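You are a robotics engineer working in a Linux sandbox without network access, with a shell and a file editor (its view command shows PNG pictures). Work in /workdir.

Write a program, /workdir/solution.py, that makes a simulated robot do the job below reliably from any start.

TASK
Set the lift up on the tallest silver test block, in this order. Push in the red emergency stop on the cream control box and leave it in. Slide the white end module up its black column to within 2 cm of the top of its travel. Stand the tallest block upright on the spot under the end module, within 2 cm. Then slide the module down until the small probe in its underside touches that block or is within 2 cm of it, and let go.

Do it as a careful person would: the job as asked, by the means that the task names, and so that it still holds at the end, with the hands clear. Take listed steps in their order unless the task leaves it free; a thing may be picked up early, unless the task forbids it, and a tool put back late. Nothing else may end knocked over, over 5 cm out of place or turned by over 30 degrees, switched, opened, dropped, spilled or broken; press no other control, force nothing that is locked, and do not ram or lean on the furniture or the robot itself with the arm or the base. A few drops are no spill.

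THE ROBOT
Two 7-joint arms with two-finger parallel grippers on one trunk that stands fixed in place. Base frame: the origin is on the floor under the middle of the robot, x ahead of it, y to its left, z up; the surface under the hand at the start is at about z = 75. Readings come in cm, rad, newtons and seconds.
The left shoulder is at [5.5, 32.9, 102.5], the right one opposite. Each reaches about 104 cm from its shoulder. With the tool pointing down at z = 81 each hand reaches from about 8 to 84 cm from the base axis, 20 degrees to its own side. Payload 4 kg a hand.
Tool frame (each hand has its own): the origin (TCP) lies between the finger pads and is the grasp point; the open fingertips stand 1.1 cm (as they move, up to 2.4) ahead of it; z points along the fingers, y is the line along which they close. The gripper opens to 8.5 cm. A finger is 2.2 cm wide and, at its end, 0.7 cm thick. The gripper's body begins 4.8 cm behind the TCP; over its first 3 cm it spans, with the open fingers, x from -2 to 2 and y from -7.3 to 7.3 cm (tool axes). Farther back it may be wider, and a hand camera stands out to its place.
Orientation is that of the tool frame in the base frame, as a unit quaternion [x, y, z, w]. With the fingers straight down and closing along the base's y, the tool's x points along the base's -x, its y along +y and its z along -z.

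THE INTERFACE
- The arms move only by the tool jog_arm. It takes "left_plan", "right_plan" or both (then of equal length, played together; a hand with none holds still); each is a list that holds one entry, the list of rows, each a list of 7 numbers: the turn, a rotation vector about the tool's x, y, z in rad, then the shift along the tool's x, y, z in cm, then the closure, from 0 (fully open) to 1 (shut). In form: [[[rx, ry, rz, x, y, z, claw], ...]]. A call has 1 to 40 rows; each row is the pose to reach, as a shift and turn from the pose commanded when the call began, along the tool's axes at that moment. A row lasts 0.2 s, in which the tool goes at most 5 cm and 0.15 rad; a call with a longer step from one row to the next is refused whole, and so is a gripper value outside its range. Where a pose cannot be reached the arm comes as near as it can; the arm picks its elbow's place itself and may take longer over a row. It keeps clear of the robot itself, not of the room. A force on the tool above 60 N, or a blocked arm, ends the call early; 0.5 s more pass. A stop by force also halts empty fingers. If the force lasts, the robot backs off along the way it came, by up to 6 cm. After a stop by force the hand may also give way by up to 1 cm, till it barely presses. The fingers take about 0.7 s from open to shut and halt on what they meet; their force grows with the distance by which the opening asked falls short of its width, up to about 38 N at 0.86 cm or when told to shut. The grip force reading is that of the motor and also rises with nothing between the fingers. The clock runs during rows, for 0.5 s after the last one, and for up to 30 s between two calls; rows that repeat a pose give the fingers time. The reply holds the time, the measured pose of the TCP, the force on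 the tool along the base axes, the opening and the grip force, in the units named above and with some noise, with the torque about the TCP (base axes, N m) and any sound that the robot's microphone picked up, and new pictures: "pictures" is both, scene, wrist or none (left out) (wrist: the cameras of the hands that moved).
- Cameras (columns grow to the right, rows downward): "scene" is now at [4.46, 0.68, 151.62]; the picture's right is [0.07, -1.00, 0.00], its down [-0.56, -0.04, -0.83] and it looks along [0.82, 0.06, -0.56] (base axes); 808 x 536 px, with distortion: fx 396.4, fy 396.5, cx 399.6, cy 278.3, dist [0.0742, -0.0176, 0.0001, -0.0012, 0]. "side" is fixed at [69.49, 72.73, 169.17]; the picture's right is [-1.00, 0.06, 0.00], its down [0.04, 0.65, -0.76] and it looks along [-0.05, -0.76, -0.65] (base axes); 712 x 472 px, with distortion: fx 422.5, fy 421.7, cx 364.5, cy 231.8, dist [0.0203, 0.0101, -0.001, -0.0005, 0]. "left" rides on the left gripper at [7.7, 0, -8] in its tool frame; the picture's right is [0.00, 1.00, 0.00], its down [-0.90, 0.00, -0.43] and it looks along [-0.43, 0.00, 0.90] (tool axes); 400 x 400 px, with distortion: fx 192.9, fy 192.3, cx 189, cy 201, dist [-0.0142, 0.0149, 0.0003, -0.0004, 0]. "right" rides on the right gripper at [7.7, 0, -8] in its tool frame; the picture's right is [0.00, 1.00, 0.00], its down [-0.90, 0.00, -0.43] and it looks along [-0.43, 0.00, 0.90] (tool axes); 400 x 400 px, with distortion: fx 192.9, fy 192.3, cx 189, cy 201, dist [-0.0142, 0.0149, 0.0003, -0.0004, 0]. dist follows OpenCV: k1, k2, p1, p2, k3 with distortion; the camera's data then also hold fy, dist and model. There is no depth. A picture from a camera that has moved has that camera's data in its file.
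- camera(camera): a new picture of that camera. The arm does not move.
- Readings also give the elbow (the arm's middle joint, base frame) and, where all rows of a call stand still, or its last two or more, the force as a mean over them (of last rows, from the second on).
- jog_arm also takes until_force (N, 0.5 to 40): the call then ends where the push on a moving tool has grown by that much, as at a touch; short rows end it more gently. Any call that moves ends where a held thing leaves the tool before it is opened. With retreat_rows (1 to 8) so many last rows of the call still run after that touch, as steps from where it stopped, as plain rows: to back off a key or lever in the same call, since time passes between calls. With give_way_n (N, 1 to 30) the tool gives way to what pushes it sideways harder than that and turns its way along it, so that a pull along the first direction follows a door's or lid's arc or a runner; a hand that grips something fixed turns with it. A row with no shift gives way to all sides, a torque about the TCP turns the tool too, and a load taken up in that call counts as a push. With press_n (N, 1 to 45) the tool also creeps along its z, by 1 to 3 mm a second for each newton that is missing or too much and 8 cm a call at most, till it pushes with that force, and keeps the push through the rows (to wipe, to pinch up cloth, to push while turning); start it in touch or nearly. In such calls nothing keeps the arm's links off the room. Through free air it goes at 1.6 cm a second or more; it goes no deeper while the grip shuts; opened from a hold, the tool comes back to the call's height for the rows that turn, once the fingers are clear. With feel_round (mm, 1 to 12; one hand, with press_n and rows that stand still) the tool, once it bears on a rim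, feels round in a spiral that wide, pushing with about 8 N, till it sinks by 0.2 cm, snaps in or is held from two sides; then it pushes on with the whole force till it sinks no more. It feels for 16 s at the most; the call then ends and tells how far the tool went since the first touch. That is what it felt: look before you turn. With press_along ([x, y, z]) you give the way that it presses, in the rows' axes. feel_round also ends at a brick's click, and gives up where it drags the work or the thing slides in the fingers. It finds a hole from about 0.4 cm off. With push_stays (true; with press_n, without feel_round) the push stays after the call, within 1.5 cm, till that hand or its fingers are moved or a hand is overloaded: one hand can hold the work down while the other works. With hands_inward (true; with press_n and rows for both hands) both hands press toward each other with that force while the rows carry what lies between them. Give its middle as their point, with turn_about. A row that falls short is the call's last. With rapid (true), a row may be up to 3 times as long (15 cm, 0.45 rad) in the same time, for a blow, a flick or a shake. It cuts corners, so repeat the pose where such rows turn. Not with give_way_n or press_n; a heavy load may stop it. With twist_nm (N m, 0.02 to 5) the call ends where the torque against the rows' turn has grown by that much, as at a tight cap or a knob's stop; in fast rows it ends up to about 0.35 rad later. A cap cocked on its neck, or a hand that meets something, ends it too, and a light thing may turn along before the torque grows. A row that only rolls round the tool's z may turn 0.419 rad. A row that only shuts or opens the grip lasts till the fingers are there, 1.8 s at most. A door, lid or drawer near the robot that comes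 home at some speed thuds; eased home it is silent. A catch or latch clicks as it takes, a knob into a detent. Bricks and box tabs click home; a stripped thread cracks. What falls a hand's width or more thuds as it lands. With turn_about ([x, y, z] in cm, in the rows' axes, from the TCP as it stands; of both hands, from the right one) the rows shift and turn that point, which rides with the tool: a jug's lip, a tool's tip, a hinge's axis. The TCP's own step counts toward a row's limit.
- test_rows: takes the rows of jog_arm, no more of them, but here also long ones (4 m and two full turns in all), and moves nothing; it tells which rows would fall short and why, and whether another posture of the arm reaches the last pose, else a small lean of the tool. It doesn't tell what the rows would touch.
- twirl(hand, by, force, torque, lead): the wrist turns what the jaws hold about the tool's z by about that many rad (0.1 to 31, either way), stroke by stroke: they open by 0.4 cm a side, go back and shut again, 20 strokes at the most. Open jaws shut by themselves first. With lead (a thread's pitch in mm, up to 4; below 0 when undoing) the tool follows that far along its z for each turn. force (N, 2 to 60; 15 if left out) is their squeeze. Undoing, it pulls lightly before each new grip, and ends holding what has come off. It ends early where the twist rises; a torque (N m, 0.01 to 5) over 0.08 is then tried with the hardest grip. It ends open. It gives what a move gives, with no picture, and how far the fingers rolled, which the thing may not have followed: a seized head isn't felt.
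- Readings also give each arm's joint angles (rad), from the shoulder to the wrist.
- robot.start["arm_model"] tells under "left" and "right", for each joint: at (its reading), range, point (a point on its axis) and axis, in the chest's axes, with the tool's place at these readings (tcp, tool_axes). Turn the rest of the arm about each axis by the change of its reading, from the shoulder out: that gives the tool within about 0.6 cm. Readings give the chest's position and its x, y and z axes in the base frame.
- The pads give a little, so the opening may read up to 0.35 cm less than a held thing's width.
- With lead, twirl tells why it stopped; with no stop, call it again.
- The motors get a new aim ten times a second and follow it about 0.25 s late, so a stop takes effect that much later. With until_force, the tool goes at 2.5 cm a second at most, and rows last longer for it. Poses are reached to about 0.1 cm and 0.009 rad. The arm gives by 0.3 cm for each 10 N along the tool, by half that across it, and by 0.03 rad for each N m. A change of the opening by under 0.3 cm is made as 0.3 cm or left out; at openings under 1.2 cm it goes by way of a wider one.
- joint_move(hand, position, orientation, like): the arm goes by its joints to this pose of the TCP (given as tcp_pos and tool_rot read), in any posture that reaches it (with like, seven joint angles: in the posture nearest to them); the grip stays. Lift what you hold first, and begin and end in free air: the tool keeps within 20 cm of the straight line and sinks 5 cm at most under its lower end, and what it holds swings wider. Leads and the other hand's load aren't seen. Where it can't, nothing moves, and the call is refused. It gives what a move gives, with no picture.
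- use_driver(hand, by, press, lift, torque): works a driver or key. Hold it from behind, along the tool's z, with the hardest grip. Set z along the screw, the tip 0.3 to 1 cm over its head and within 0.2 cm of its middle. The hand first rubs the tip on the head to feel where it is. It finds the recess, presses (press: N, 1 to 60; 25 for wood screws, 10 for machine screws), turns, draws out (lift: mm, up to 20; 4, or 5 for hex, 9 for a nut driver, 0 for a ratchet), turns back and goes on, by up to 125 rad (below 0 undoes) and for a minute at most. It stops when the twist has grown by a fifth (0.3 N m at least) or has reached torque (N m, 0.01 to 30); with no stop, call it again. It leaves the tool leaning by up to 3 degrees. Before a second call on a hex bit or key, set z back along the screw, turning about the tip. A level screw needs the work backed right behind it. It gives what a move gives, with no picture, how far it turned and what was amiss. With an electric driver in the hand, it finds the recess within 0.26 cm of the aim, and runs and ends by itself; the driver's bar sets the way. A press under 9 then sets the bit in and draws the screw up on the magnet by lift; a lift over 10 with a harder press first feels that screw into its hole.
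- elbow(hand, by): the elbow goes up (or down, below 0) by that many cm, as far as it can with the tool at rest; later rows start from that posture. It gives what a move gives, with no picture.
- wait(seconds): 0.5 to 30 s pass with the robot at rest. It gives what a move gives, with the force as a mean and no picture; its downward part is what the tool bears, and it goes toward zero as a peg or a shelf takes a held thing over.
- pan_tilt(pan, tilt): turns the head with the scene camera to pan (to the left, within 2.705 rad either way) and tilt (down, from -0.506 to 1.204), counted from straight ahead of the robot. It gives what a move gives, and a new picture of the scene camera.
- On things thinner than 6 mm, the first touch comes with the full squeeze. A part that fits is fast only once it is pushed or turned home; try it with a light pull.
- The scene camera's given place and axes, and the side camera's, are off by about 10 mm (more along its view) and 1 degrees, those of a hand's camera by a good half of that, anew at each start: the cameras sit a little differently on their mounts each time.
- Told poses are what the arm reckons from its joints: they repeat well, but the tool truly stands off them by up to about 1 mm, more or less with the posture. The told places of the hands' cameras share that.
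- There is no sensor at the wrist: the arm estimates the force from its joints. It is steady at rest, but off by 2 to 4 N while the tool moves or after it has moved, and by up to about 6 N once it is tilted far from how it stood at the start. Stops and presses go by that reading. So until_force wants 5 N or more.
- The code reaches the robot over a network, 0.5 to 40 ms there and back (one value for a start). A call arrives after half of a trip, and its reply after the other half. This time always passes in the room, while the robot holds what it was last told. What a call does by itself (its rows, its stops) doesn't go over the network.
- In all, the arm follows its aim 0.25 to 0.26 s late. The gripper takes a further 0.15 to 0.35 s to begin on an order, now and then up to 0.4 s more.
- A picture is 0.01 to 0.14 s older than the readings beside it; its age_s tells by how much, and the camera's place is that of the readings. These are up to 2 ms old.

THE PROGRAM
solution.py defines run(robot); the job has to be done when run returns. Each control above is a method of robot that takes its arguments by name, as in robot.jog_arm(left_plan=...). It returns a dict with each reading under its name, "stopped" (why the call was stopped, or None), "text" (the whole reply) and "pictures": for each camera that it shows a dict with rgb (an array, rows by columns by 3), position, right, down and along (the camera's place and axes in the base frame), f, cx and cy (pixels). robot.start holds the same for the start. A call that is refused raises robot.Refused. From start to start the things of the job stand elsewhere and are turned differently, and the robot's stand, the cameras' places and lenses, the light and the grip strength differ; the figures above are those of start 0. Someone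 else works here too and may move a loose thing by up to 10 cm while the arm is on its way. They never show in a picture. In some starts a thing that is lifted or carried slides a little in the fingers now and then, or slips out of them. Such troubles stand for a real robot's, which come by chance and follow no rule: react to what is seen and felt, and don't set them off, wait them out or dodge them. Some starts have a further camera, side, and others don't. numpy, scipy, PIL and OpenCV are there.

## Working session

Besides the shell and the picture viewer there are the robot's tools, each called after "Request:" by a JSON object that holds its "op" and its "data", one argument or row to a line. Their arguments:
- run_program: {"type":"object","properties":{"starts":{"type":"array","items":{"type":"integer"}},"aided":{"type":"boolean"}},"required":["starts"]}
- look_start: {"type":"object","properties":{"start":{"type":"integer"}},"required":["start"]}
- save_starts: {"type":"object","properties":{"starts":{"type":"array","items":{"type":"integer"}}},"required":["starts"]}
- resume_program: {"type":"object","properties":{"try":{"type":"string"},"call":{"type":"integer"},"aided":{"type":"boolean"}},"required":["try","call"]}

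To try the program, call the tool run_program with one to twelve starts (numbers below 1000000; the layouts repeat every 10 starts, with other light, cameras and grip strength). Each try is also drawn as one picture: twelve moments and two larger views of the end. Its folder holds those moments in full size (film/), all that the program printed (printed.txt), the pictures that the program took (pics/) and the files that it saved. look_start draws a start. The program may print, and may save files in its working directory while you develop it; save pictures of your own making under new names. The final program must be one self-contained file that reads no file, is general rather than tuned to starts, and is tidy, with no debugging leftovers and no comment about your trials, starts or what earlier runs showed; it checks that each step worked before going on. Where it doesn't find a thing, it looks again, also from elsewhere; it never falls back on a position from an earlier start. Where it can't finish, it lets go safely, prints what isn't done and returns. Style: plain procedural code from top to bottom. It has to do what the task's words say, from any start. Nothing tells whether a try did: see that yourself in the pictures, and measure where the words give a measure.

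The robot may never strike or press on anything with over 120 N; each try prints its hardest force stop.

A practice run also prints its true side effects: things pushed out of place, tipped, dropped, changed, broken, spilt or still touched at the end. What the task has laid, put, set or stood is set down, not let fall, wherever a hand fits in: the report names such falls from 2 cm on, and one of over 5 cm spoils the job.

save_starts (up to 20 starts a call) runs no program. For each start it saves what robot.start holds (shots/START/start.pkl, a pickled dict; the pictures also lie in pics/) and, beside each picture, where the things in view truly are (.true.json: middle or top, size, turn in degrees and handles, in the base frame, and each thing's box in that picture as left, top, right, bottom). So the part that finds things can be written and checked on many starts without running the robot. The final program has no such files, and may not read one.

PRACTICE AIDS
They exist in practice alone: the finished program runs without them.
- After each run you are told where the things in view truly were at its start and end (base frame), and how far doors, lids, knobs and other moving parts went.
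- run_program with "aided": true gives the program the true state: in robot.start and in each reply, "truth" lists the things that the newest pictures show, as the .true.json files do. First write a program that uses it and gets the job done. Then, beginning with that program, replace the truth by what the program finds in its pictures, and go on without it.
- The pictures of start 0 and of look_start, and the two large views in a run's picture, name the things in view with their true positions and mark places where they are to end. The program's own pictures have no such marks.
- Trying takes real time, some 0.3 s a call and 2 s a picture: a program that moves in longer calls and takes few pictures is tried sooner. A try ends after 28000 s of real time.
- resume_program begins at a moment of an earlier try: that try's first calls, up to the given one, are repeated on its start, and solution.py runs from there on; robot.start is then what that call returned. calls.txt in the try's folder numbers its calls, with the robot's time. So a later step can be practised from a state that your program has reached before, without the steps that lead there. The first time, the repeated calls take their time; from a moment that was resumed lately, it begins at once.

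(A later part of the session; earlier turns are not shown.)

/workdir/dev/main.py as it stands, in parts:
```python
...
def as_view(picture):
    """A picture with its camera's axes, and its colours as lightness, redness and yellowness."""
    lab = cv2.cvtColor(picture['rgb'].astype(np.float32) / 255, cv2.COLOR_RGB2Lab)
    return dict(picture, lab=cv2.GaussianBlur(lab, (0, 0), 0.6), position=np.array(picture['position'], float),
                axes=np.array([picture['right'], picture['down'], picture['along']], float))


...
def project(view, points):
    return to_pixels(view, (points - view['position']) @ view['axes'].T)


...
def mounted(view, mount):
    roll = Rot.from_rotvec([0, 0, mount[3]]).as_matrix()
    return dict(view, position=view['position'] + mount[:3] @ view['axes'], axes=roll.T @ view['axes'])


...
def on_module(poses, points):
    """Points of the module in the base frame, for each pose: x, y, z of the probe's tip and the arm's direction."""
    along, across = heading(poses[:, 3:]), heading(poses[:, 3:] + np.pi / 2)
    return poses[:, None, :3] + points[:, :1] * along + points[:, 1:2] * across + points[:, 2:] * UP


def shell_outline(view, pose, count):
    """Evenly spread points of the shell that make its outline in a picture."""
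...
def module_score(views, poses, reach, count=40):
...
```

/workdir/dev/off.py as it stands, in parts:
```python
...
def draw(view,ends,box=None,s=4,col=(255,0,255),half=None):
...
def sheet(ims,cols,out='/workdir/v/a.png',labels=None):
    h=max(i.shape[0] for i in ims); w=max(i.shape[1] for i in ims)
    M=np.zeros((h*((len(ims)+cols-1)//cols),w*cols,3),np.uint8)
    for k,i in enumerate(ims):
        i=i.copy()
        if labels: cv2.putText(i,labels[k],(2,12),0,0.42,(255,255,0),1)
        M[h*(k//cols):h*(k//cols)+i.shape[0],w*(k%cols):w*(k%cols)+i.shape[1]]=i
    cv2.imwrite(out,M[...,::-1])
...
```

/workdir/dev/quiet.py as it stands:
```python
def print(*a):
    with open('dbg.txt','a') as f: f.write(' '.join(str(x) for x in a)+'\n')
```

```bash
cd /workdir; sed -n 800,860p dev/main.py; cat dev/off.py
```

```text
            block = carry_block(rig, hand, seen, spot)
            seen = resight_block(rig, hand, block, 0.5)
        if tcp(rig, hand)[2] < TABLE + 20:
            jog(rig, hand, 13 * UP - 6 * unit(rig['axes'][hand][:, 2] * [1, 1, 0]))
        if seen and apart(seen['top'], spot) < 0.9:
            return seen
        block = seen or locate_tallest(rig, spot, block)
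    raise RuntimeError('the tallest block does not get onto the spot')


# ---------------------------------------------------------------- the job

def let_go(rig):
    """Puts down what a hand still holds and takes the hands clear."""
    for hand in HANDS:
        try:
            if rig['claw'][hand] and abs(opening(rig, hand) - BLOCK_WIDTH) < 0.5:
                set_down(rig, hand, CARRY_HEIGHT)
            elif rig['claw'][hand]:
                set_claw(rig, hand, 0.0)
                back_off(rig, hand, 15)
            park(rig, hand)
        except (RuntimeError, rig['robot'].Refused) as trouble:
            print(f'The {hand} hand stays where it is: {trouble}')


def run(robot):
    rig = {'robot': robot, 'now': robot.start, 'arms': robot.start['arm_model'],
           'claw': {hand: 0.0 for hand in HANDS}, 'mount': {hand: np.zeros(4) for hand in HANDS},
           'finger views': {hand: [] for hand in HANDS}}
    rig['axes'] = {hand: tool_axes(rig, hand) for hand in HANDS}
    steps = ['push in the emergency stop', 'slide the module up', 'stand the block under it', 'slide the module down']
    done = 0
    try:
        press_stop(rig)
        for _ in range(3):
            done = 1
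            module = raise_module(rig)
            done = 2
            block = place_block(rig, module)
            done = 3
            module = lower_module(rig, module, block)
            if stands_under(rig, module, block):
                done = 4
                print(f"Done: the block stands {apart(block['top'], module['tip']):.1f} cm off the spot, "
                      f"and the probe is {module['tip'][2] - block['top'][2]:.1f} cm over it.")
                break
        else:
            done = 2
            raise RuntimeError('the block is not seen under the lowered module')
    except (RuntimeError, robot.Refused) as trouble:
        print(f"Not done: {', '.join(steps[done:])}; {trouble}.")
    let_go(rig)
import numpy as np, cv2, json, pickle, time, sys
from scipy.spatial.transform import Rotation as Rot
from scipy.optimize import least_squares
D=np.radians
RUNS=['runs/007_start0']+['runs/008_start%d'%k for k in range(1,10)]
def logs(r): return pickle.load(open('/workdir/'+r+'/log.pkl','rb'))
def pick(L,tag,cam=None): return [e for e in L if e['tag']==tag and cam in (None,e['cam'])]
def draw(view,ends,box=None,s=4,col=(255,0,255),half=None):
    ends=np.asarray(ends).reshape(-1,2,2)
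    if box is None:
        c=(ends.reshape(-1,2).min(0)+ends.reshape(-1,2).max(0))/2; h=half or 40
        box=(int(c[0]-h),int(c[1]-h),int(c[0]+h),int(c[1]+h))
    x0,y0,x1,y1=box
    im=cv2.warpAffine(view['rgb'],np.array([[s,0,-s*x0],[0,s,-s*y0]],float),(int((x1-x0)*s),int((y1-y0)*s)),flags=cv2.INTER_CUBIC)
    for a,b in ends: cv2.line(im,tuple(((a-[x0,y0])*s*16).astype(int)),tuple(((b-[x0,y0])*s*16).astype(int)),col,1,cv2.LINE_AA,4)
    return im
def sheet(ims,cols,out='/workdir/v/a.png',labels=None):
    h=max(i.shape[0] for i in ims); w=max(i.shape[1] for i in ims)
    M=np.zeros((h*((len(ims)+cols-1)//cols),w*cols,3),np.uint8)
    for k,i in enumerate(ims):
        i=i.copy()
        if labels: cv2.putText(i,labels[k],(2,12),0,0.42,(255,255,0),1)
        M[h*(k//cols):h*(k//cols)+i.shape[0],w*(k%cols):w*(k%cols)+i.shape[1]]=i
    cv2.imwrite(out,M[...,::-1])
def data():
    M=pickle.load(open('/workdir/dev/mounts.pkl','rb')); out={}
    for r in RUNS:
        L=logs(r)
        for e in L:
            e['v']=as_view(e['pic'])
            if e['cam']!='scene': e['v']=mounted(e['v'],M[r,e['cam']])
        out[r]=L
    return out
def blocks_truth(T): return {n.split()[0]:np.array([*b['centre'][:2],b['foot_top_z'][1]]) for n,b in T.items() if n.endswith('test block')}
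np.set_printoptions(suppress=True,linewidth=170,precision=2)
```

Request:
{"op": "run_program", "data": {
  "starts": [20]
}}

```text
start 20: the program ran to its end; ended at 148 s after 73 calls; force stops 0; side effects: none; picture: runs/009_start20/film.png
truly, at the start (base frame, cm): emergency stop middle [70.1, 30.3, 81.5], slid to 0.0 (shut 0.0, open 0.7); end module middle [111.2, -8.1, 95.1], slid to 2.0 (shut 0.0, open 28.0); tall test block middle [66.8, -2.1, 80.5], turned -7.0 degrees; spot under the end module top [94.8, -6.5, 75.0], turned -90.0 degrees; network plug tab middle [33.4, -35.9, 77.0], turned to -0.0 degrees (shut 0.0, open 14.0); network plug middle [33.4, -35.8, 76.2], turned -174.0 degrees; laptop lid middle [36.5, -55.9, 78.5], turned to -0.0 degrees (shut -1.0, open 135.0); short test block middle [55.0, 50.0, 78.7], turned -93.0 degrees; speed dial middle [64.2, 29.7, 80.4], turned to 70.0 degrees (shut 0.0, open 70.0); down button middle [63.8, 37.3, 79.8], slid to -0.0 (shut 0.0, open 0.3); probe button middle [64.1, 34.0, 79.8], slid to -0.0 (shut 0.0, open 0.3); laptop middle [36.9, -55.8, 76.8], turned -84.0 degrees; usb stick middle [51.4, 18.3, 75.4], turned -20.0 degrees; power switch middle [64.2, 41.8, 79.8], turned to 20.0 degrees (shut 0.0, open 20.0); up button middle [66.6, 37.6, 79.8], slid to -0.0 (shut 0.0, open 0.3); cycle button middle [67.0, 34.3, 79.8], slid to -0.0 (shut 0.0, open 0.3)
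truly, at the end (base frame, cm): emergency stop middle [70.1, 30.3, 80.8], slid to 0.7 (shut 0.0, open 0.7); end module middle [111.2, -8.1, 121.1], slid to 28.0 (shut 0.0, open 28.0); tall test block middle [66.8, -2.1, 80.5], turned -7.0 degrees; spot under the end module top [94.8, -6.5, 75.0], turned -90.0 degrees; short test block middle [55.0, 50.0, 78.7], turned -93.0 degrees; laptop lid middle [36.5, -55.9, 78.5], turned to -0.0 degrees (shut -1.0, open 135.0); laptop middle [36.9, -55.8, 76.8], turned -84.0 degrees; middle test block middle [63.0, 51.5, 79.5], turned -88.0 degrees; power switch middle [64.2, 41.8, 79.8], turned to 20.0 degrees (shut 0.0, open 20.0); down button middle [63.8, 37.3, 79.8], slid to -0.0 (shut 0.0, open 0.3); network plug middle [33.4, -35.8, 76.2], turned -174.0 degrees; up button middle [66.6, 37.6, 79.8], slid to -0.0 (shut 0.0, open 0.3); probe button middle [64.1, 34.0, 79.8], slid to -0.0 (shut 0.0, open 0.3); cycle button middle [67.0, 34.3, 79.8], slid to -0.0 (shut 0.0, open 0.3); speed dial middle [64.2, 29.7, 80.4], turned to 70.0 degrees (shut 0.0, open 70.0)
truly, parts that move: emergency stop slides from 0 (shut) to 7 (open) mm: 0 at the start, 0 to 7 on the way, 7 at the end; end module slides from 0 (shut) to 280 (open) mm: 20 at the start, 20 to 280 on the way, 280 at the end; network plug tab turns from 0 (shut) to 14 (open) degrees: -0 at the start, -0 to -0 on the way, -0 at the end; laptop lid turns from -1 (shut) to 135 (open) degrees: -0 at the start, -0 to -0 on the way, -0 at the end; speed dial turns from 0 (shut) to 70 (open) degrees: 70 at the start, 70 to 70 on the way, 70 at the end; down button slides from 0 (shut) to 3 (open) mm: -0 at the start, -0 to -0 on the way, -0 at the end; probe button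 slides from 0 (shut) to 3 (open) mm: -0 at the start, -0 to -0 on the way, -0 at the end; power switch turns from 0 (shut) to 20 (open) degrees: 20 at the start, 20 to 20 on the way, 20 at the end
Not done: slide the module up, stand the block under it, slide the module down; the end module does not go to the top.
```

```bash
cd /workdir; cut -c1-260 runs/009_start20/dbg.txt; ls runs/009_start20 runs/009_start20/pics
```

```text
    swing( left [45.0, 52.0, 114.0] R(az-15,p55) ) -> True | t12.3 [44.97, 52.0, 114.03] F[0.3, 0.8, 0.2] w8.53 q[-0.87, 0.03, -0.04, 1.7, -0.58, 1.17, 1.26]  
    swing( right [45.0, -52.0, 114.0] R(az15,p55) ) -> True | t19.7 [45.02, -52.02, 113.97] F[-0.6, 0.0, 1.4] w8.53 q[-0.46, 0.02, 0.39, 1.72, -0.6, 1.17, 1.28]  
stop_at_height(<view> 82.00 ) -> [68.32, 29.76, 82.0]
    swing( left [48.69, 38.74, 100.4] R(az-3,p43) 0.00 ) -> False | t20.9 [44.97, 51.99, 114.03] F[0.5, 1.1, -0.2] w8.53 q[-0.87, 0.03, -0.04, 1.7, -0.58, 1.17, 1.26]  
    swing( left [53.34, 38.51, 104.44] R(az-3,p56) 0.00 ) -> True | t24.1 [53.35, 38.48, 104.43] F[-0.4, 2.5, 1.1] w8.53 q[-0.3, 0.07, -0.09, 1.98, -0.28, 0.54, 0.46]  
fit_mount([53.35, 38.48, 104.43] R(az-3,p56) 8.53 ) -> [[0.05, -0.02, -0.56, 0.0] 5.00]
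    jog( left [-0.8, -15.95, 0.01] None ) -> True | t25.9 [52.53, 22.56, 104.45] F[0.0, 1.7, 1.8] w8.53 q[0.1, 0.08, -0.22, 1.97, 0.32, 0.55, -0.5]  
fit_mount([52.53, 22.56, 104.45] R(az-3,p56) 8.53 ) -> [[0.06, 0.02, -0.62, 0.0] 4.77]
locate_stop( ) -> [70.15, 30.55, 82.21]
    swing( left [70.15, 30.55, 100.21] R(az-2,p90) ) -> True | t30.2 [70.15, 30.55, 100.17] F[0.3, 0.0, 2.6] w8.53 q[0.03, 0.89, -0.01, 0.61, 0.01, 1.64, -0.0]  
    jog( left [0.0, 0.0, 0.0] {claw=1.00}) -> True | t32.5 [70.15, 30.54, 100.19] F[0.3, -0.1, 2.5] w0.0 q[0.03, 0.89, -0.01, 0.61, 0.01, 1.64, -0.0]  
    jog( left [-0.0, 0.01, -10.98] None {claw=1.00 step=2.00}) -> True | t34.2 [70.15, 30.57, 89.26] F[0.7, -0.5, 1.3] w0.0 q[0.03, 0.92, -0.01, 0.89, 0.01, 1.32, -0.01]  
stop_at_height(<view> 81.81 ) -> [70.01, 30.46, 81.81]
    jog( left [-0.14, -0.11, -3.05] None {step=1.00 until_force=15}) -> True | t36.0 [70.01, 30.43, 86.13] F[0.5, 0.2, 1.5] w0.0 q[0.03, 0.95, -0.01, 0.94, 0.01, 1.25, -0.01]  
    jog( left [-0.0, -0.0, -4.0] {step=0.25 until_force=25}) -> False | t39.6 [69.96, 30.45, 84.35] F[-0.4, 0.4, 3.4] w0.0 q[0.03, 0.96, -0.01, 0.97, 0.01, 1.2, -0.01] click stopped in row 16 (left hand): the force on the tool changed by as much as was asked; 
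    jog( left [0.19, 0.12, 4.91] None {step=2.00}) -> True | t40.8 [70.24, 30.58, 89.19] F[0.7, -0.2, -0.2] w0.0 q[0.03, 0.93, -0.01, 0.89, 0.01, 1.32, -0.01]  
stop_at_height(<view> 81.81 ) -> [70.36, 30.44, 81.81]
stop_at_height(<view> 81.11 ) -> [70.02, 30.45, 81.11]
push_cap( left [70.15, 30.55, 82.21] ) -> True
    jog( left [-0.0, 0.0, 11.0] {step=2.00}) -> True | t42.5 [70.23, 30.58, 100.12] F[0.6, 0.1, 0.0] w0.0 q[0.03, 0.89, -0.01, 0.61, 0.0, 1.64, -0.0]  
    jog( left [0.0, 0.0, 0.0] {claw=0.00}) -> True | t44.0 [70.22, 30.56, 100.17] F[0.5, 0.3, 0.9] w8.53 q[0.03, 0.89, -0.01, 0.6, 0.0, 1.64, -0.0]  
    swing( left [45.0, 52.0, 114.0] R(az-15,p55) ) -> True | t48.4 [44.96, 52.02, 114.03] F[1.2, 1.8, 0.1] w8.53 q[-0.78, 0.03, 0.05, 1.71, -0.59, 1.16, 1.26]  
fit_module({tip=[90.65, -6.0, 85.5] az=-0.04 score=2.23} [2 0.70 1.50 0.10] 4 ) -> {tip=[94.46, -6.05, 82.74] az=-0.12 score=2.03}
fit_module({tip=[73.94, -13.31, 112.5] az=-0.15 score=1.24} [2 0.70 1.50 0.10] 4 ) -> {tip=[66.89, -13.33, 116.52] az=0.06 score=1.12}
fit_module({tip=[102.58, -7.94, 79.5] az=-0.05 score=1.24} [2 0.70 1.50 0.10] 4 ) -> {tip=[94.4, -6.05, 82.77] az=-0.12 score=2.03}
scan_module(<view> ) -> {tip=[94.4, -6.05, 82.77] az=-0.12 score=2.03}
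    swing( right [74.2, 4.43, 102.87] R(az-7,p0) 1.30 ) -> True | t62.3 [74.17, 4.45, 102.9] F[0.1, -1.5, 3.0] w8.53 q[1.43, 1.38, 1.34, 1.47, 1.24, 0.24, -2.61]  
fit_mount([74.17, 4.45, 102.9] R(az-7,p0) 8.53 ) -> [[-0.14, 0.3, -0.9, 0.01] 3.11]
    jog( right [-1.87, -15.91, -0.03] None ) -> True | t64.3 [72.3, -11.52, 102.86] F[-0.5, -0.9, 2.7] w8.53 q[1.34, 1.86, 1.95, 1.93, 0.67, -0.58, -2.49]  
fit_mount([72.3, -11.52, 102.86] R(az-7,p0) 8.53 ) -> [[-0.18, 0.34, -0.92, 0.0] 3.04]
fit_module({tip=[94.4, -6.05, 82.77] az=-0.12 score=2.03} [2.50 2 2 0.05] 14 ) -> {tip=[96.07, -5.76, 83.75] az=-0.26 score=1.25}
locate_module( ) -> {tip=[96.07, -5.76, 83.75] az=-0.26 score=1.25}
    swing( right [86.11, -3.15, 96.85] R(az-15,p0) 1.55 ) -> True | t67.7 [86.07, -3.14, 96.77] F[0.1, -1.6, 2.6] w8.53 q[1.13, 1.64, 1.56, 1.12, 0.1, 0.27, -1.73]  
fit_mount([86.07, -3.14, 96.77] R(az-15,p0) 8.53 ) -> [[-0.14, 0.3, -0.93, 0.01] 2.90]
fit_module({tip=[96.07, -5.76, 84.0] az=-0.26 score=1.25} [0.60 0.60 0.40 0] 6 ) -> {tip=[94.76, -6.29, 84.03] az=-0.26 score=1.22}
    jog( right [1.63, -1.3, 0.36] None {step=1.50}) -> True | t68.9 [87.78, -4.5, 97.21] F[-0.3, -2.0, 1.9] w8.53 q[1.09, 1.63, 1.56, 1.09, 0.1, 0.25, -1.73]  
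    jog( right [6.69, -1.72, -0.08] None {step=0.50 until_force=12}) -> True | t72.2 [94.44, -6.16, 97.1] F[-1.6, -1.1, 2.5] w8.53 q[0.89, 1.63, 1.56, 0.8, 0.1, 0.35, -1.71]  
    jog( right [0.0, 0.0, 0.0] {claw=1.00}) -> True | t73.8 [94.4, -6.14, 97.1] F[-3.9, -3.0, 2.5] w7.44 q[0.9, 1.63, 1.56, 0.81, 0.1, 0.34, -1.71]  
take_module( right {tip=[96.07, -5.76, 83.75] az=-0.26 score=1.25} 1.55 ) -> {tip=[94.76, -6.29, 84.03] az=-0.26 score=1.22}
    jog( right [0.0, 0.0, 3.0] {step=0.60}) -> True | t75.3 [94.39, -6.13, 99.66] F[-4.4, -0.9, -4.0] w7.41 q[0.9, 1.57, 1.53, 0.83, 0.1, 0.31, -1.66]  
    jog( right [0.0, 0.0, 3.0] {step=0.60}) -> True | t76.8 [94.41, -6.13, 103.05] F[-2.9, -1.4, -3.7] w7.41 q[0.9, 1.51, 1.5, 0.84, 0.12, 0.31, -1.61]  
    jog( right [0.0, 0.0, 3.0] {step=0.60}) -> True | t78.4 [94.37, -6.28, 106.11] F[-5.9, -4.8, -4.7] w7.15 q[0.9, 1.46, 1.47, 0.83, 0.13, 0.32, -1.55]  
    jog( right [0.0, 0.0, 3.0] {step=0.60}) -> True | t79.9 [94.34, -6.25, 109.15] F[-6.0, -4.3, -4.8] w7.15 q[0.89, 1.4, 1.44, 0.81, 0.14, 0.34, -1.49]  
    jog( right [0.0, 0.0, 3.0] {step=0.60}) -> True | t81.4 [94.35, -6.28, 112.0] F[-7.1, -6.3, -3.9] w7.15 q[0.88, 1.34, 1.4, 0.78, 0.14, 0.36, -1.43]  
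    jog( right [0.0, 0.0, 3.0] {step=0.60}) -> True | t83.0 [94.35, -6.29, 114.99] F[-6.3, -1.0, -4.4] w7.15 q[0.86, 1.29, 1.37, 0.74, 0.15, 0.39, -1.37]  
    jog( right [0.0, 0.0, 3.0] {step=0.60}) -> True | t84.5 [94.36, -6.28, 118.05] F[-4.5, -2.6, -3.4] w7.15 q[0.84, 1.24, 1.33, 0.7, 0.15, 0.43, -1.31]  
    jog( right [0.0, 0.0, 3.0] {step=0.60}) -> True | t86.0 [94.4, -6.29, 121.06] F[-5.0, -1.7, -4.5] w7.15 q[0.81, 1.2, 1.29, 0.63, 0.15, 0.48, -1.24]  
    jog( right [0.0, 0.0, 3.0] {step=0.60}) -> True | t87.5 [94.46, -6.28, 123.37] F[-8.2, -2.1, -7.3] w7.15 q[0.78, 1.17, 1.25, 0.55, 0.14, 0.53, -1.18]  
    jog( right [0.0, 0.0, 3.0] {step=0.60}) -> False | t89.5 [94.8, -6.36, 123.6] F[-3.7, -1.6, -2.2] w7.23 q[0.74, 1.16, 1.21, 0.46, 0.13, 0.6, -1.14]  stopped in row 5 (right hand): the arm was blocked (hand on something outside); the commanded pose is now t
    jog( right [0.0, 0.0, 0.0] {claw=0.00}) -> True | t91.1 [94.81, -6.35, 123.65] F[0.3, -0.6, 2.8] w8.53 q[0.74, 1.16, 1.21, 0.47, 0.13, 0.6, -1.14]  
    jog( right [-9.67, 2.53, 0.0] {step=2.00}) -> True | t92.8 [85.18, -3.71, 123.86] F[-0.6, -1.0, 1.7] w8.53 q[1.09, 1.08, 1.35, 0.97, 0.21, 0.43, -1.22]  
fit_mount([85.18, -3.71, 123.86] R(az-15,p2) 8.53 ) -> [[-0.18, 0.32, -0.87, 0.01] 2.95]
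    jog( right [-8.71, 2.28, 0.0] {step=2.00}) -> True | t94.5 [76.49, -1.29, 124.16] F[-1.0, -1.0, 1.9] w8.53 q[1.34, 1.05, 1.47, 1.22, 0.24, 0.4, -1.26]  
fit_module({tip=[94.76, -6.29, 110.0] az=-0.26 score=1.22} [0.20 0.20 0.40 0] 6 ) -> {tip=[94.81, -6.3, 110.09] az=-0.26 score=1.48}
travel_left(<view> {tip=[94.81, -6.3, 110.09] az=-0.26 score=1.48} ) -> inf
    swing( right [84.84, -3.7, 123.19] R(az-15,p0) 1.30 ) -> True | t96.0 [84.82, -3.67, 123.12] F[-0.8, -0.5, 2.5] w8.53 q[1.1, 1.08, 1.31, 1.02, 0.42, 0.39, -1.43]  
fit_mount([84.82, -3.67, 123.12] R(az-15,p0) 8.53 ) -> [[-0.21, 0.36, -0.9, 0.01] 3.00]
fit_module({tip=[94.81, -6.3, 110.09] az=-0.26 score=1.48} [0.60 0.60 0.40 0] 6 ) -> {tip=[94.72, -6.32, 109.98] az=-0.26 score=1.60}
    jog( right [2.84, -0.8, -0.04] None {step=1.50}) -> True | t97.3 [87.67, -4.54, 123.08] F[-0.5, -0.4, 3.2] w8.53 q[1.01, 1.09, 1.26, 0.92, 0.4, 0.41, -1.4]  
    jog( right [6.76, -1.71, -0.0] None {step=0.50 until_force=12}) -> True | t100.7 [94.4, -6.17, 123.16] F[-1.1, -1.2, 2.6] w8.53 q[0.77, 1.15, 1.13, 0.55, 0.35, 0.54, -1.29]  
    jog( right [0.0, 0.0, 0.0] {claw=1.00}) -> True | t102.5 [94.38, -6.15, 123.11] F[-2.5, 0.2, 2.8] w7.41 q[0.77, 1.14, 1.13, 0.57, 0.35, 0.52, -1.3]  
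take_module( right {tip=[94.81, -6.3, 110.09] az=-0.26 score=1.48} 1.30 ) -> {tip=[94.72, -6.32, 109.98] az=-0.26 score=1.60}
    jog( right [0.0, 0.0, 3.0] {step=0.60}) -> True | t104.0 [94.47, -6.17, 123.17] F[-20.1, -7.4, -9.4] w7.49 q[0.74, 1.14, 1.08, 0.5, 0.33, 0.59, -1.24]  
    jog( right [0.0, 0.0, 0.0] {claw=0.00}) -> True | t105.8 [94.45, -6.19, 123.21] F[-0.8, -1.4, 2.9] w8.53 q[0.74, 1.13, 1.08, 0.52, 0.33, 0.57, -1.24]  
    jog( right [-9.67, 2.53, 0.0] {step=2.00}) -> True | t107.4 [84.71, -3.68, 126.22] F[-1.2, -1.7, 3.1] w8.53 q[1.08, 1.02, 1.27, 0.96, 0.42, 0.44, -1.36]  
fit_mount([84.71, -3.68, 126.22] R(az-15,p0) 8.53 ) -> [[-0.18, 0.32, -0.92, 0.0] 3.02]
    jog( right [-8.71, 2.28, 0.0] {step=2.00}) -> True | t109.2 [76.05, -1.46, 126.16] F[-0.6, -0.2, 2.7] w8.53 q[1.34, 0.99, 1.41, 1.23, 0.46, 0.41, -1.42]  
fit_module({tip=[94.72, -6.32, 110.07] az=-0.26 score=1.60} [0.20 0.20 0.40 0] 6 ) -> {tip=[94.71, -6.29, 110.04] az=-0.26 score=1.46}
travel_left(<view> {tip=[94.71, -6.29, 110.04] az=-0.26 score=1.46} ) -> inf
    swing( right [84.75, -3.68, 123.14] R(az-15,p0) 1.70 ) -> True | t110.8 [84.81, -3.62, 123.1] F[-1.3, -0.6, 2.5] w8.53 q[1.11, 1.11, 1.39, 1.02, 0.25, 0.38, -1.31]  
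fit_mount([84.81, -3.62, 123.1] R(az-15,p0) 8.53 ) -> [[-0.18, 0.33, -0.92, 0.01] 2.99]
fit_module({tip=[94.71, -6.29, 110.04] az=-0.26 score=1.46} [0.60 0.60 0.40 0] 6 ) -> {tip=[94.76, -6.32, 110.02] az=-0.26 score=1.48}
    jog( right [2.89, -0.85, 0.02] None {step=1.50}) -> True | t112.1 [87.6, -4.5, 123.17] F[-0.1, 0.7, 2.6] w8.53 q[1.02, 1.12, 1.35, 0.92, 0.24, 0.4, -1.29]  
    jog( right [6.87, -1.74, -0.05] None {step=0.50 until_force=12}) -> True | t115.8 [94.49, -6.27, 123.11] F[-0.2, -1.0, 3.0] w8.53 q[0.77, 1.17, 1.23, 0.55, 0.19, 0.54, -1.22]  
    jog( right [0.0, 0.0, 0.0] {claw=1.00}) -> True | t117.4 [94.46, -6.14, 123.11] F[-4.1, -0.3, 2.8] w7.44 q[0.78, 1.17, 1.23, 0.56, 0.19, 0.52, -1.23]  
take_module( right {tip=[94.71, -6.29, 110.04] az=-0.26 score=1.46} 1.70 ) -> {tip=[94.76, -6.32, 110.02] az=-0.26 score=1.48}
    jog( right [0.0, 0.0, 3.0] {step=0.60}) -> True | t118.9 [94.59, -6.17, 123.19] F[-20.3, -6.0, -4.3] w7.49 q[0.75, 1.16, 1.18, 0.5, 0.18, 0.57, -1.18]  
    jog( right [0.0, 0.0, 0.0] {claw=0.00}) -> True | t120.7 [94.59, -6.15, 123.27] F[0.2, -0.7, 3.2] w8.53 q[0.75, 1.15, 1.18, 0.51, 0.18, 0.56, -1.18]  
    jog( right [-9.67, 2.53, 0.0] {step=2.00}) -> True | t122.4 [84.77, -3.79, 126.09] F[-0.5, 0.2, 2.0] w8.53 q[1.09, 1.05, 1.35, 0.97, 0.26, 0.41, -1.27]  
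fit_mount([84.77, -3.79, 126.09] R(az-15,p-0) 8.53 ) -> [[-0.15, 0.32, -0.89, 0.0] 3.04]
    jog( right [-8.71, 2.28, 0.0] {step=2.00}) -> True | t124.0 [76.06, -1.49, 126.14] F[-0.2, -1.0, 2.3] w8.53 q[1.35, 1.03, 1.48, 1.23, 0.29, 0.38, -1.31]  
fit_module({tip=[94.76, -6.32, 110.09] az=-0.26 score=1.48} [0.20 0.20 0.40 0] 6 ) -> {tip=[94.77, -6.34, 109.97] az=-0.26 score=1.47}
travel_left(<view> {tip=[94.77, -6.34, 109.97] az=-0.26 score=1.47} ) -> inf
    swing( right [84.8, -3.73, 123.07] R(az-15,p0) 1.55 ) -> True | t126.1 [84.81, -3.72, 123.03] F[-1.1, -0.6, 2.4] w8.53 q[1.12, 1.18, 1.54, 1.02, -0.13, 0.38, -1.06]  
fit_mount([84.81, -3.72, 123.03] R(az-15,p0) 8.53 ) -> [[-0.14, 0.36, -0.89, 0.0] 3.03]
fit_module({tip=[94.77, -6.34, 109.97] az=-0.26 score=1.47} [0.60 0.60 0.40 0] 6 ) -> {tip=[94.74, -6.32, 109.98] az=-0.26 score=1.52}
    jog( right [2.87, -0.75, 0.05] None {step=1.50}) -> True | t127.4 [87.7, -4.54, 123.06] F[0.4, -0.4, 2.3] w8.53 q[1.04, 1.18, 1.52, 0.92, -0.13, 0.4, -1.07]  
    jog( right [6.75, -1.7, 0.02] None {step=0.50 until_force=12}) -> True | t130.7 [94.42, -6.1, 123.09] F[-0.2, -1.0, 2.3] w8.53 q[0.79, 1.22, 1.47, 0.55, -0.16, 0.55, -1.09]  
    jog( right [0.0, 0.0, 0.0] {claw=1.00}) -> True | t132.4 [94.36, -6.26, 123.2] F[-2.1, -1.3, 3.5] w7.15 q[0.8, 1.22, 1.47, 0.56, -0.15, 0.52, -1.09]  
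take_module( right {tip=[94.77, -6.34, 109.97] az=-0.26 score=1.47} 1.55 ) -> {tip=[94.74, -6.32, 109.98] az=-0.26 score=1.52}
    jog( right [0.0, 0.0, 3.0] {step=0.60}) -> True | t133.9 [94.51, -6.31, 123.29] F[-20.6, -8.4, -9.8] w7.2 q[0.78, 1.21, 1.44, 0.52, -0.15, 0.57, -1.06]  
    jog( right [0.0, 0.0, 0.0] {claw=0.00}) -> True | t135.9 [94.51, -6.28, 123.27] F[-1.0, -0.4, 3.1] w8.53 q[0.78, 1.21, 1.44, 0.52, -0.15, 0.56, -1.06]  
    jog( right [-9.67, 2.53, 0.0] {step=2.00}) -> True | t138.2 [84.76, -3.6, 126.01] F[-0.2, -1.3, 1.6] w8.53 q[1.11, 1.12, 1.52, 0.97, -0.09, 0.42, -1.04]  
fit_mount([84.76, -3.6, 126.01] R(az-15,p0) 8.53 ) -> [[-0.14, 0.33, -0.89, 0.0] 3.10]
    jog( right [-8.71, 2.28, 0.0] {step=2.00}) -> True | t139.8 [76.09, -1.37, 126.08] F[-0.1, -1.5, 2.0] w8.53 q[1.36, 1.1, 1.61, 1.23, -0.05, 0.38, -1.05]  
fit_module({tip=[94.74, -6.32, 109.94] az=-0.26 score=1.52} [0.20 0.20 0.40 0] 6 ) -> {tip=[94.77, -6.32, 110.01] az=-0.26 score=1.46}
travel_left(<view> {tip=[94.77, -6.32, 110.01] az=-0.26 score=1.46} ) -> inf
    swing( right [45.0, -52.0, 114.0] R(az15,p55) ) -> True | t148.1 [45.01, -52.01, 114.05] F[0.3, 0.2, 1.8] w8.53 q[-0.62, 0.02, 0.22, 1.72, -0.6, 1.16, 1.27]  
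runs/009_start20:
calls.txt
dbg.txt
film
film.png
pics
printed.txt
solution.py

runs/009_start20/pics:
000_left.json
000_left.png
000_right.json
000_right.png
000_scene.json
000_scene.png
000_side.json
000_side.png
005_scene.json
005_scene.png
007_left.json
007_left.png
010_left.json
010_left.png
015_left.json
015_left.png
020_left.json
020_left.png
025_scene.json
025_scene.png
028_right.json
028_right.png
030_right.json
030_right.png
033_right.json
033_right.png
053_right.json
053_right.png
056_right.json
056_right.png
065_right.json
065_right.png
069_right.json
069_right.png
078_right.json
078_right.png
081_right.json
081_right.png
090_right.json
090_right.png
```

View /workdir/runs/009_start20/film.png

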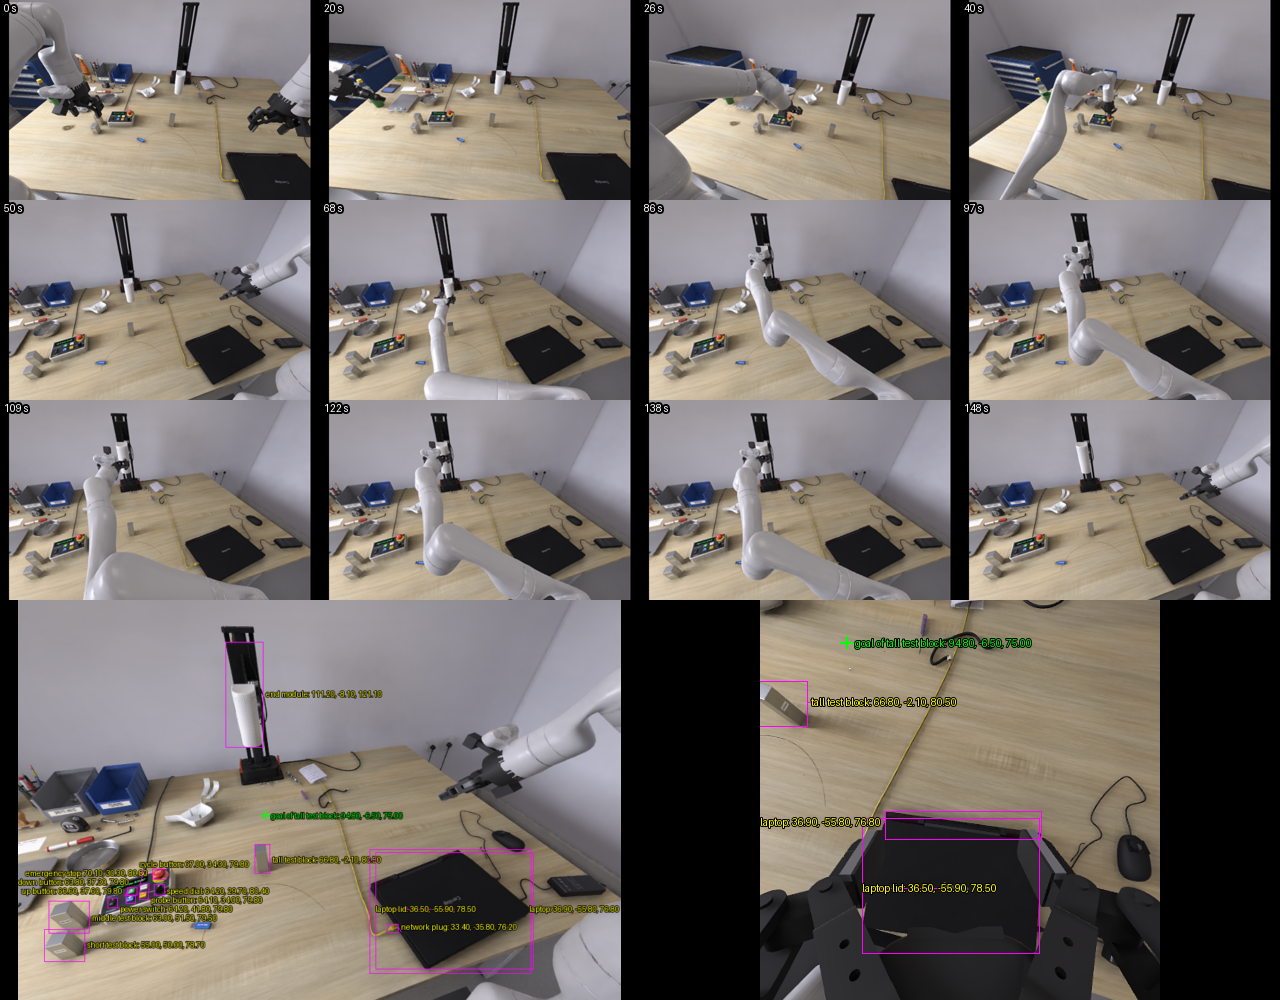

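```bash
cd /workdir; cat runs/009_start20/pics/028_right.json; cat >> dev/off.py <<'EOF'
def load(run, name, mount=None):
    j=json.load(open('/workdir/runs/%s/pics/%s.json'%(run,name)))
    j['rgb']=cv2.imread('/workdir/runs/%s/pics/%s.png'%(run,name))[...,::-1].copy()
    v=as_view(j)
    return v if mount is None else mounted(v,np.array(mount))
EOF
cat > dev/t14.py <<'EOF'
exec(open('/workdir/dev/main.py').read()); exec(open('/workdir/dev/off.py').read())
m=[-0.18,0.34,-0.92,0.003]
V=[load('009_start20',n,m) for n in ('028_right','030_right','033_right','053_right')]
ims=[]
for v in V:
    for pose,col in (([94.8,-6.5,83.86,-0.098],(0,255,0)),):
        pose=np.array(pose)
        px=project(v,on_module(pose[None],shell_outline(v,pose,40)))[0]
        ims.append(draw(v,np.stack([px[:-1],px[1:]],1),(0,0,400,400),s=1.5,col=col))
sheet(ims,2)
for pose in ([94.8,-6.5,83.86,-0.098],[96.07,-5.76,83.75,-0.26]):
    print([module_score([v],np.array([pose]),1.5) for v in V[:2]])
EOF
python3 dev/t14.py
```

```text
{"position": [66.21, 5.33, 110.59], "right": [-0.1177, -0.9931, -0.0018], "down": [-0.4289, 0.0525, -0.9018], "along": [0.8957, -0.1054, -0.4321], "f": 192.9, "cx": 189.0, "cy": 201.0, "fy": 192.3, "dist": [-0.0142, 0.0149, 0.0003, -0.0004, 0], "model": "radial", "age_s": 0.042}[array([1.23]), array([0.88])]
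[array([1.3]), array([1.2])]
```

View /workdir/v/a.png

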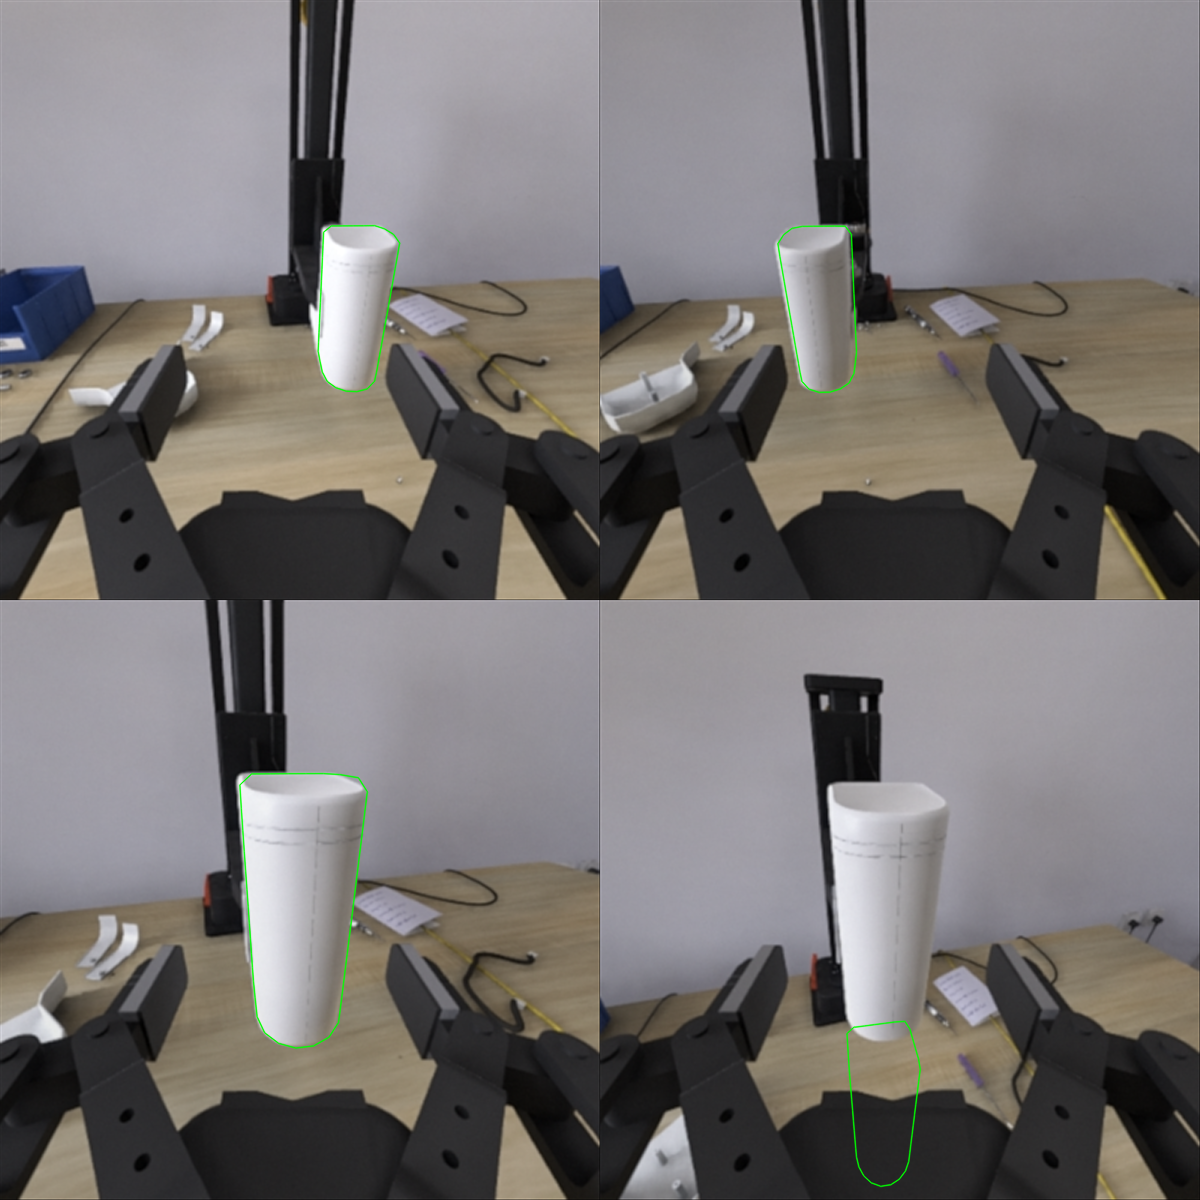

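```bash
cd /workdir; cat dev/t13.py | head -80; python3 - <<'EOF'
import pickle,collections
L=pickle.load(open('/workdir/runs/008_start1/log.pkl','rb'))
print([(e['tag'],e['cam']) for e in L]); print(L[0].keys())
EOF
```

```text
exec(open('/workdir/dev/off.py').read()); exec(open('/workdir/dev/main.py').read())
DATA=data(); E={}
for r,L in DATA.items():
    o=r[-1]
    for tag in ('pick_held','carried','pick_near','placed_near'):
        e=pick(L,tag)[0]; b=e['truth']['tall test block']; top=np.array([*b['centre'][:2],b['centre'][2]+5.5])
        rig=dict(now=dict(e['now'],right_gripper_width=3.6)); hand_view=lambda rig,hand:e['v']
        _c=climb
        def climb(*a,**k):
            global last; last=_c(*a,**k); return last
        p=held_top(rig,'right'); climb=_c
        o+=' %s %.2f'%(None if p is None else (p-top).round(1),last[1])
    for tag,lw in (('pick_far',1.25),('pick_near',.5),('placed_near',.5)):
        e=pick(L,tag)[0]; b=e['truth']['tall test block']; top=np.array([*b['centre'][:2],b['centre'][2]+5.5])
        s=resight_block(None,'right',dict(top=top+[1,1,.4]),lw); o+=' |%s %.2f'%((s['top']-top).round(1),s['score'])
    e=pick(L,'top_near')[0]; m=e['truth']['end module']; tip=np.array([*m['handles'][0][:2],81.86+m['now']])
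    s=remeasure_module(e['v'],dict(tip=tip+[.3,.3,4],az=-.05),.3); o+=' M%s %.1f %.1f'%((s['tip']-tip).round(1),s['score'],travel_left(e['v'],s))
    a,b=[pick(L,t)[0]['v'] for t in('stop_near','stop_near_after')]; bf=stop_at_height(a,82.2)
    o+=' %.2f %.2f'%tuple(apart(stop_at_height(b,82.2-d),bf) for d in(0,.7))
    print(o)
[('park', 'left'), ('park', 'right'), ('head', 'scene'), ('head', 'scene'), ('others', 'left'), ('others', 'left'), ('stop', 'left'), ('stop', 'left'), ('stop_near', 'left'), ('stop_near_after', 'left'), ('tall', 'right'), ('tall', 'right'), ('module', 'right'), ('module', 'right'), ('module_front', 'right'), ('module_near', 'right'), ('module_held', 'right'), ('module_top', 'right'), ('top_near', 'right'), ('under', 'right'), ('under2', 'right'), ('pick_far', 'right'), ('pick_near', 'right'), ('pick_held', 'right'), ('carried', 'right'), ('released', 'right'), ('placed_near', 'right'), ('placed_far', 'right'), ('top_front', 'right'), ('top_near2', 'right'), ('down', 'right'), ('down_near', 'right'), ('final', 'right'), ('gap', 'right')]
dict_keys(['tag', 'cam', 'pic', 'now', 'truth', 'seen'])
```

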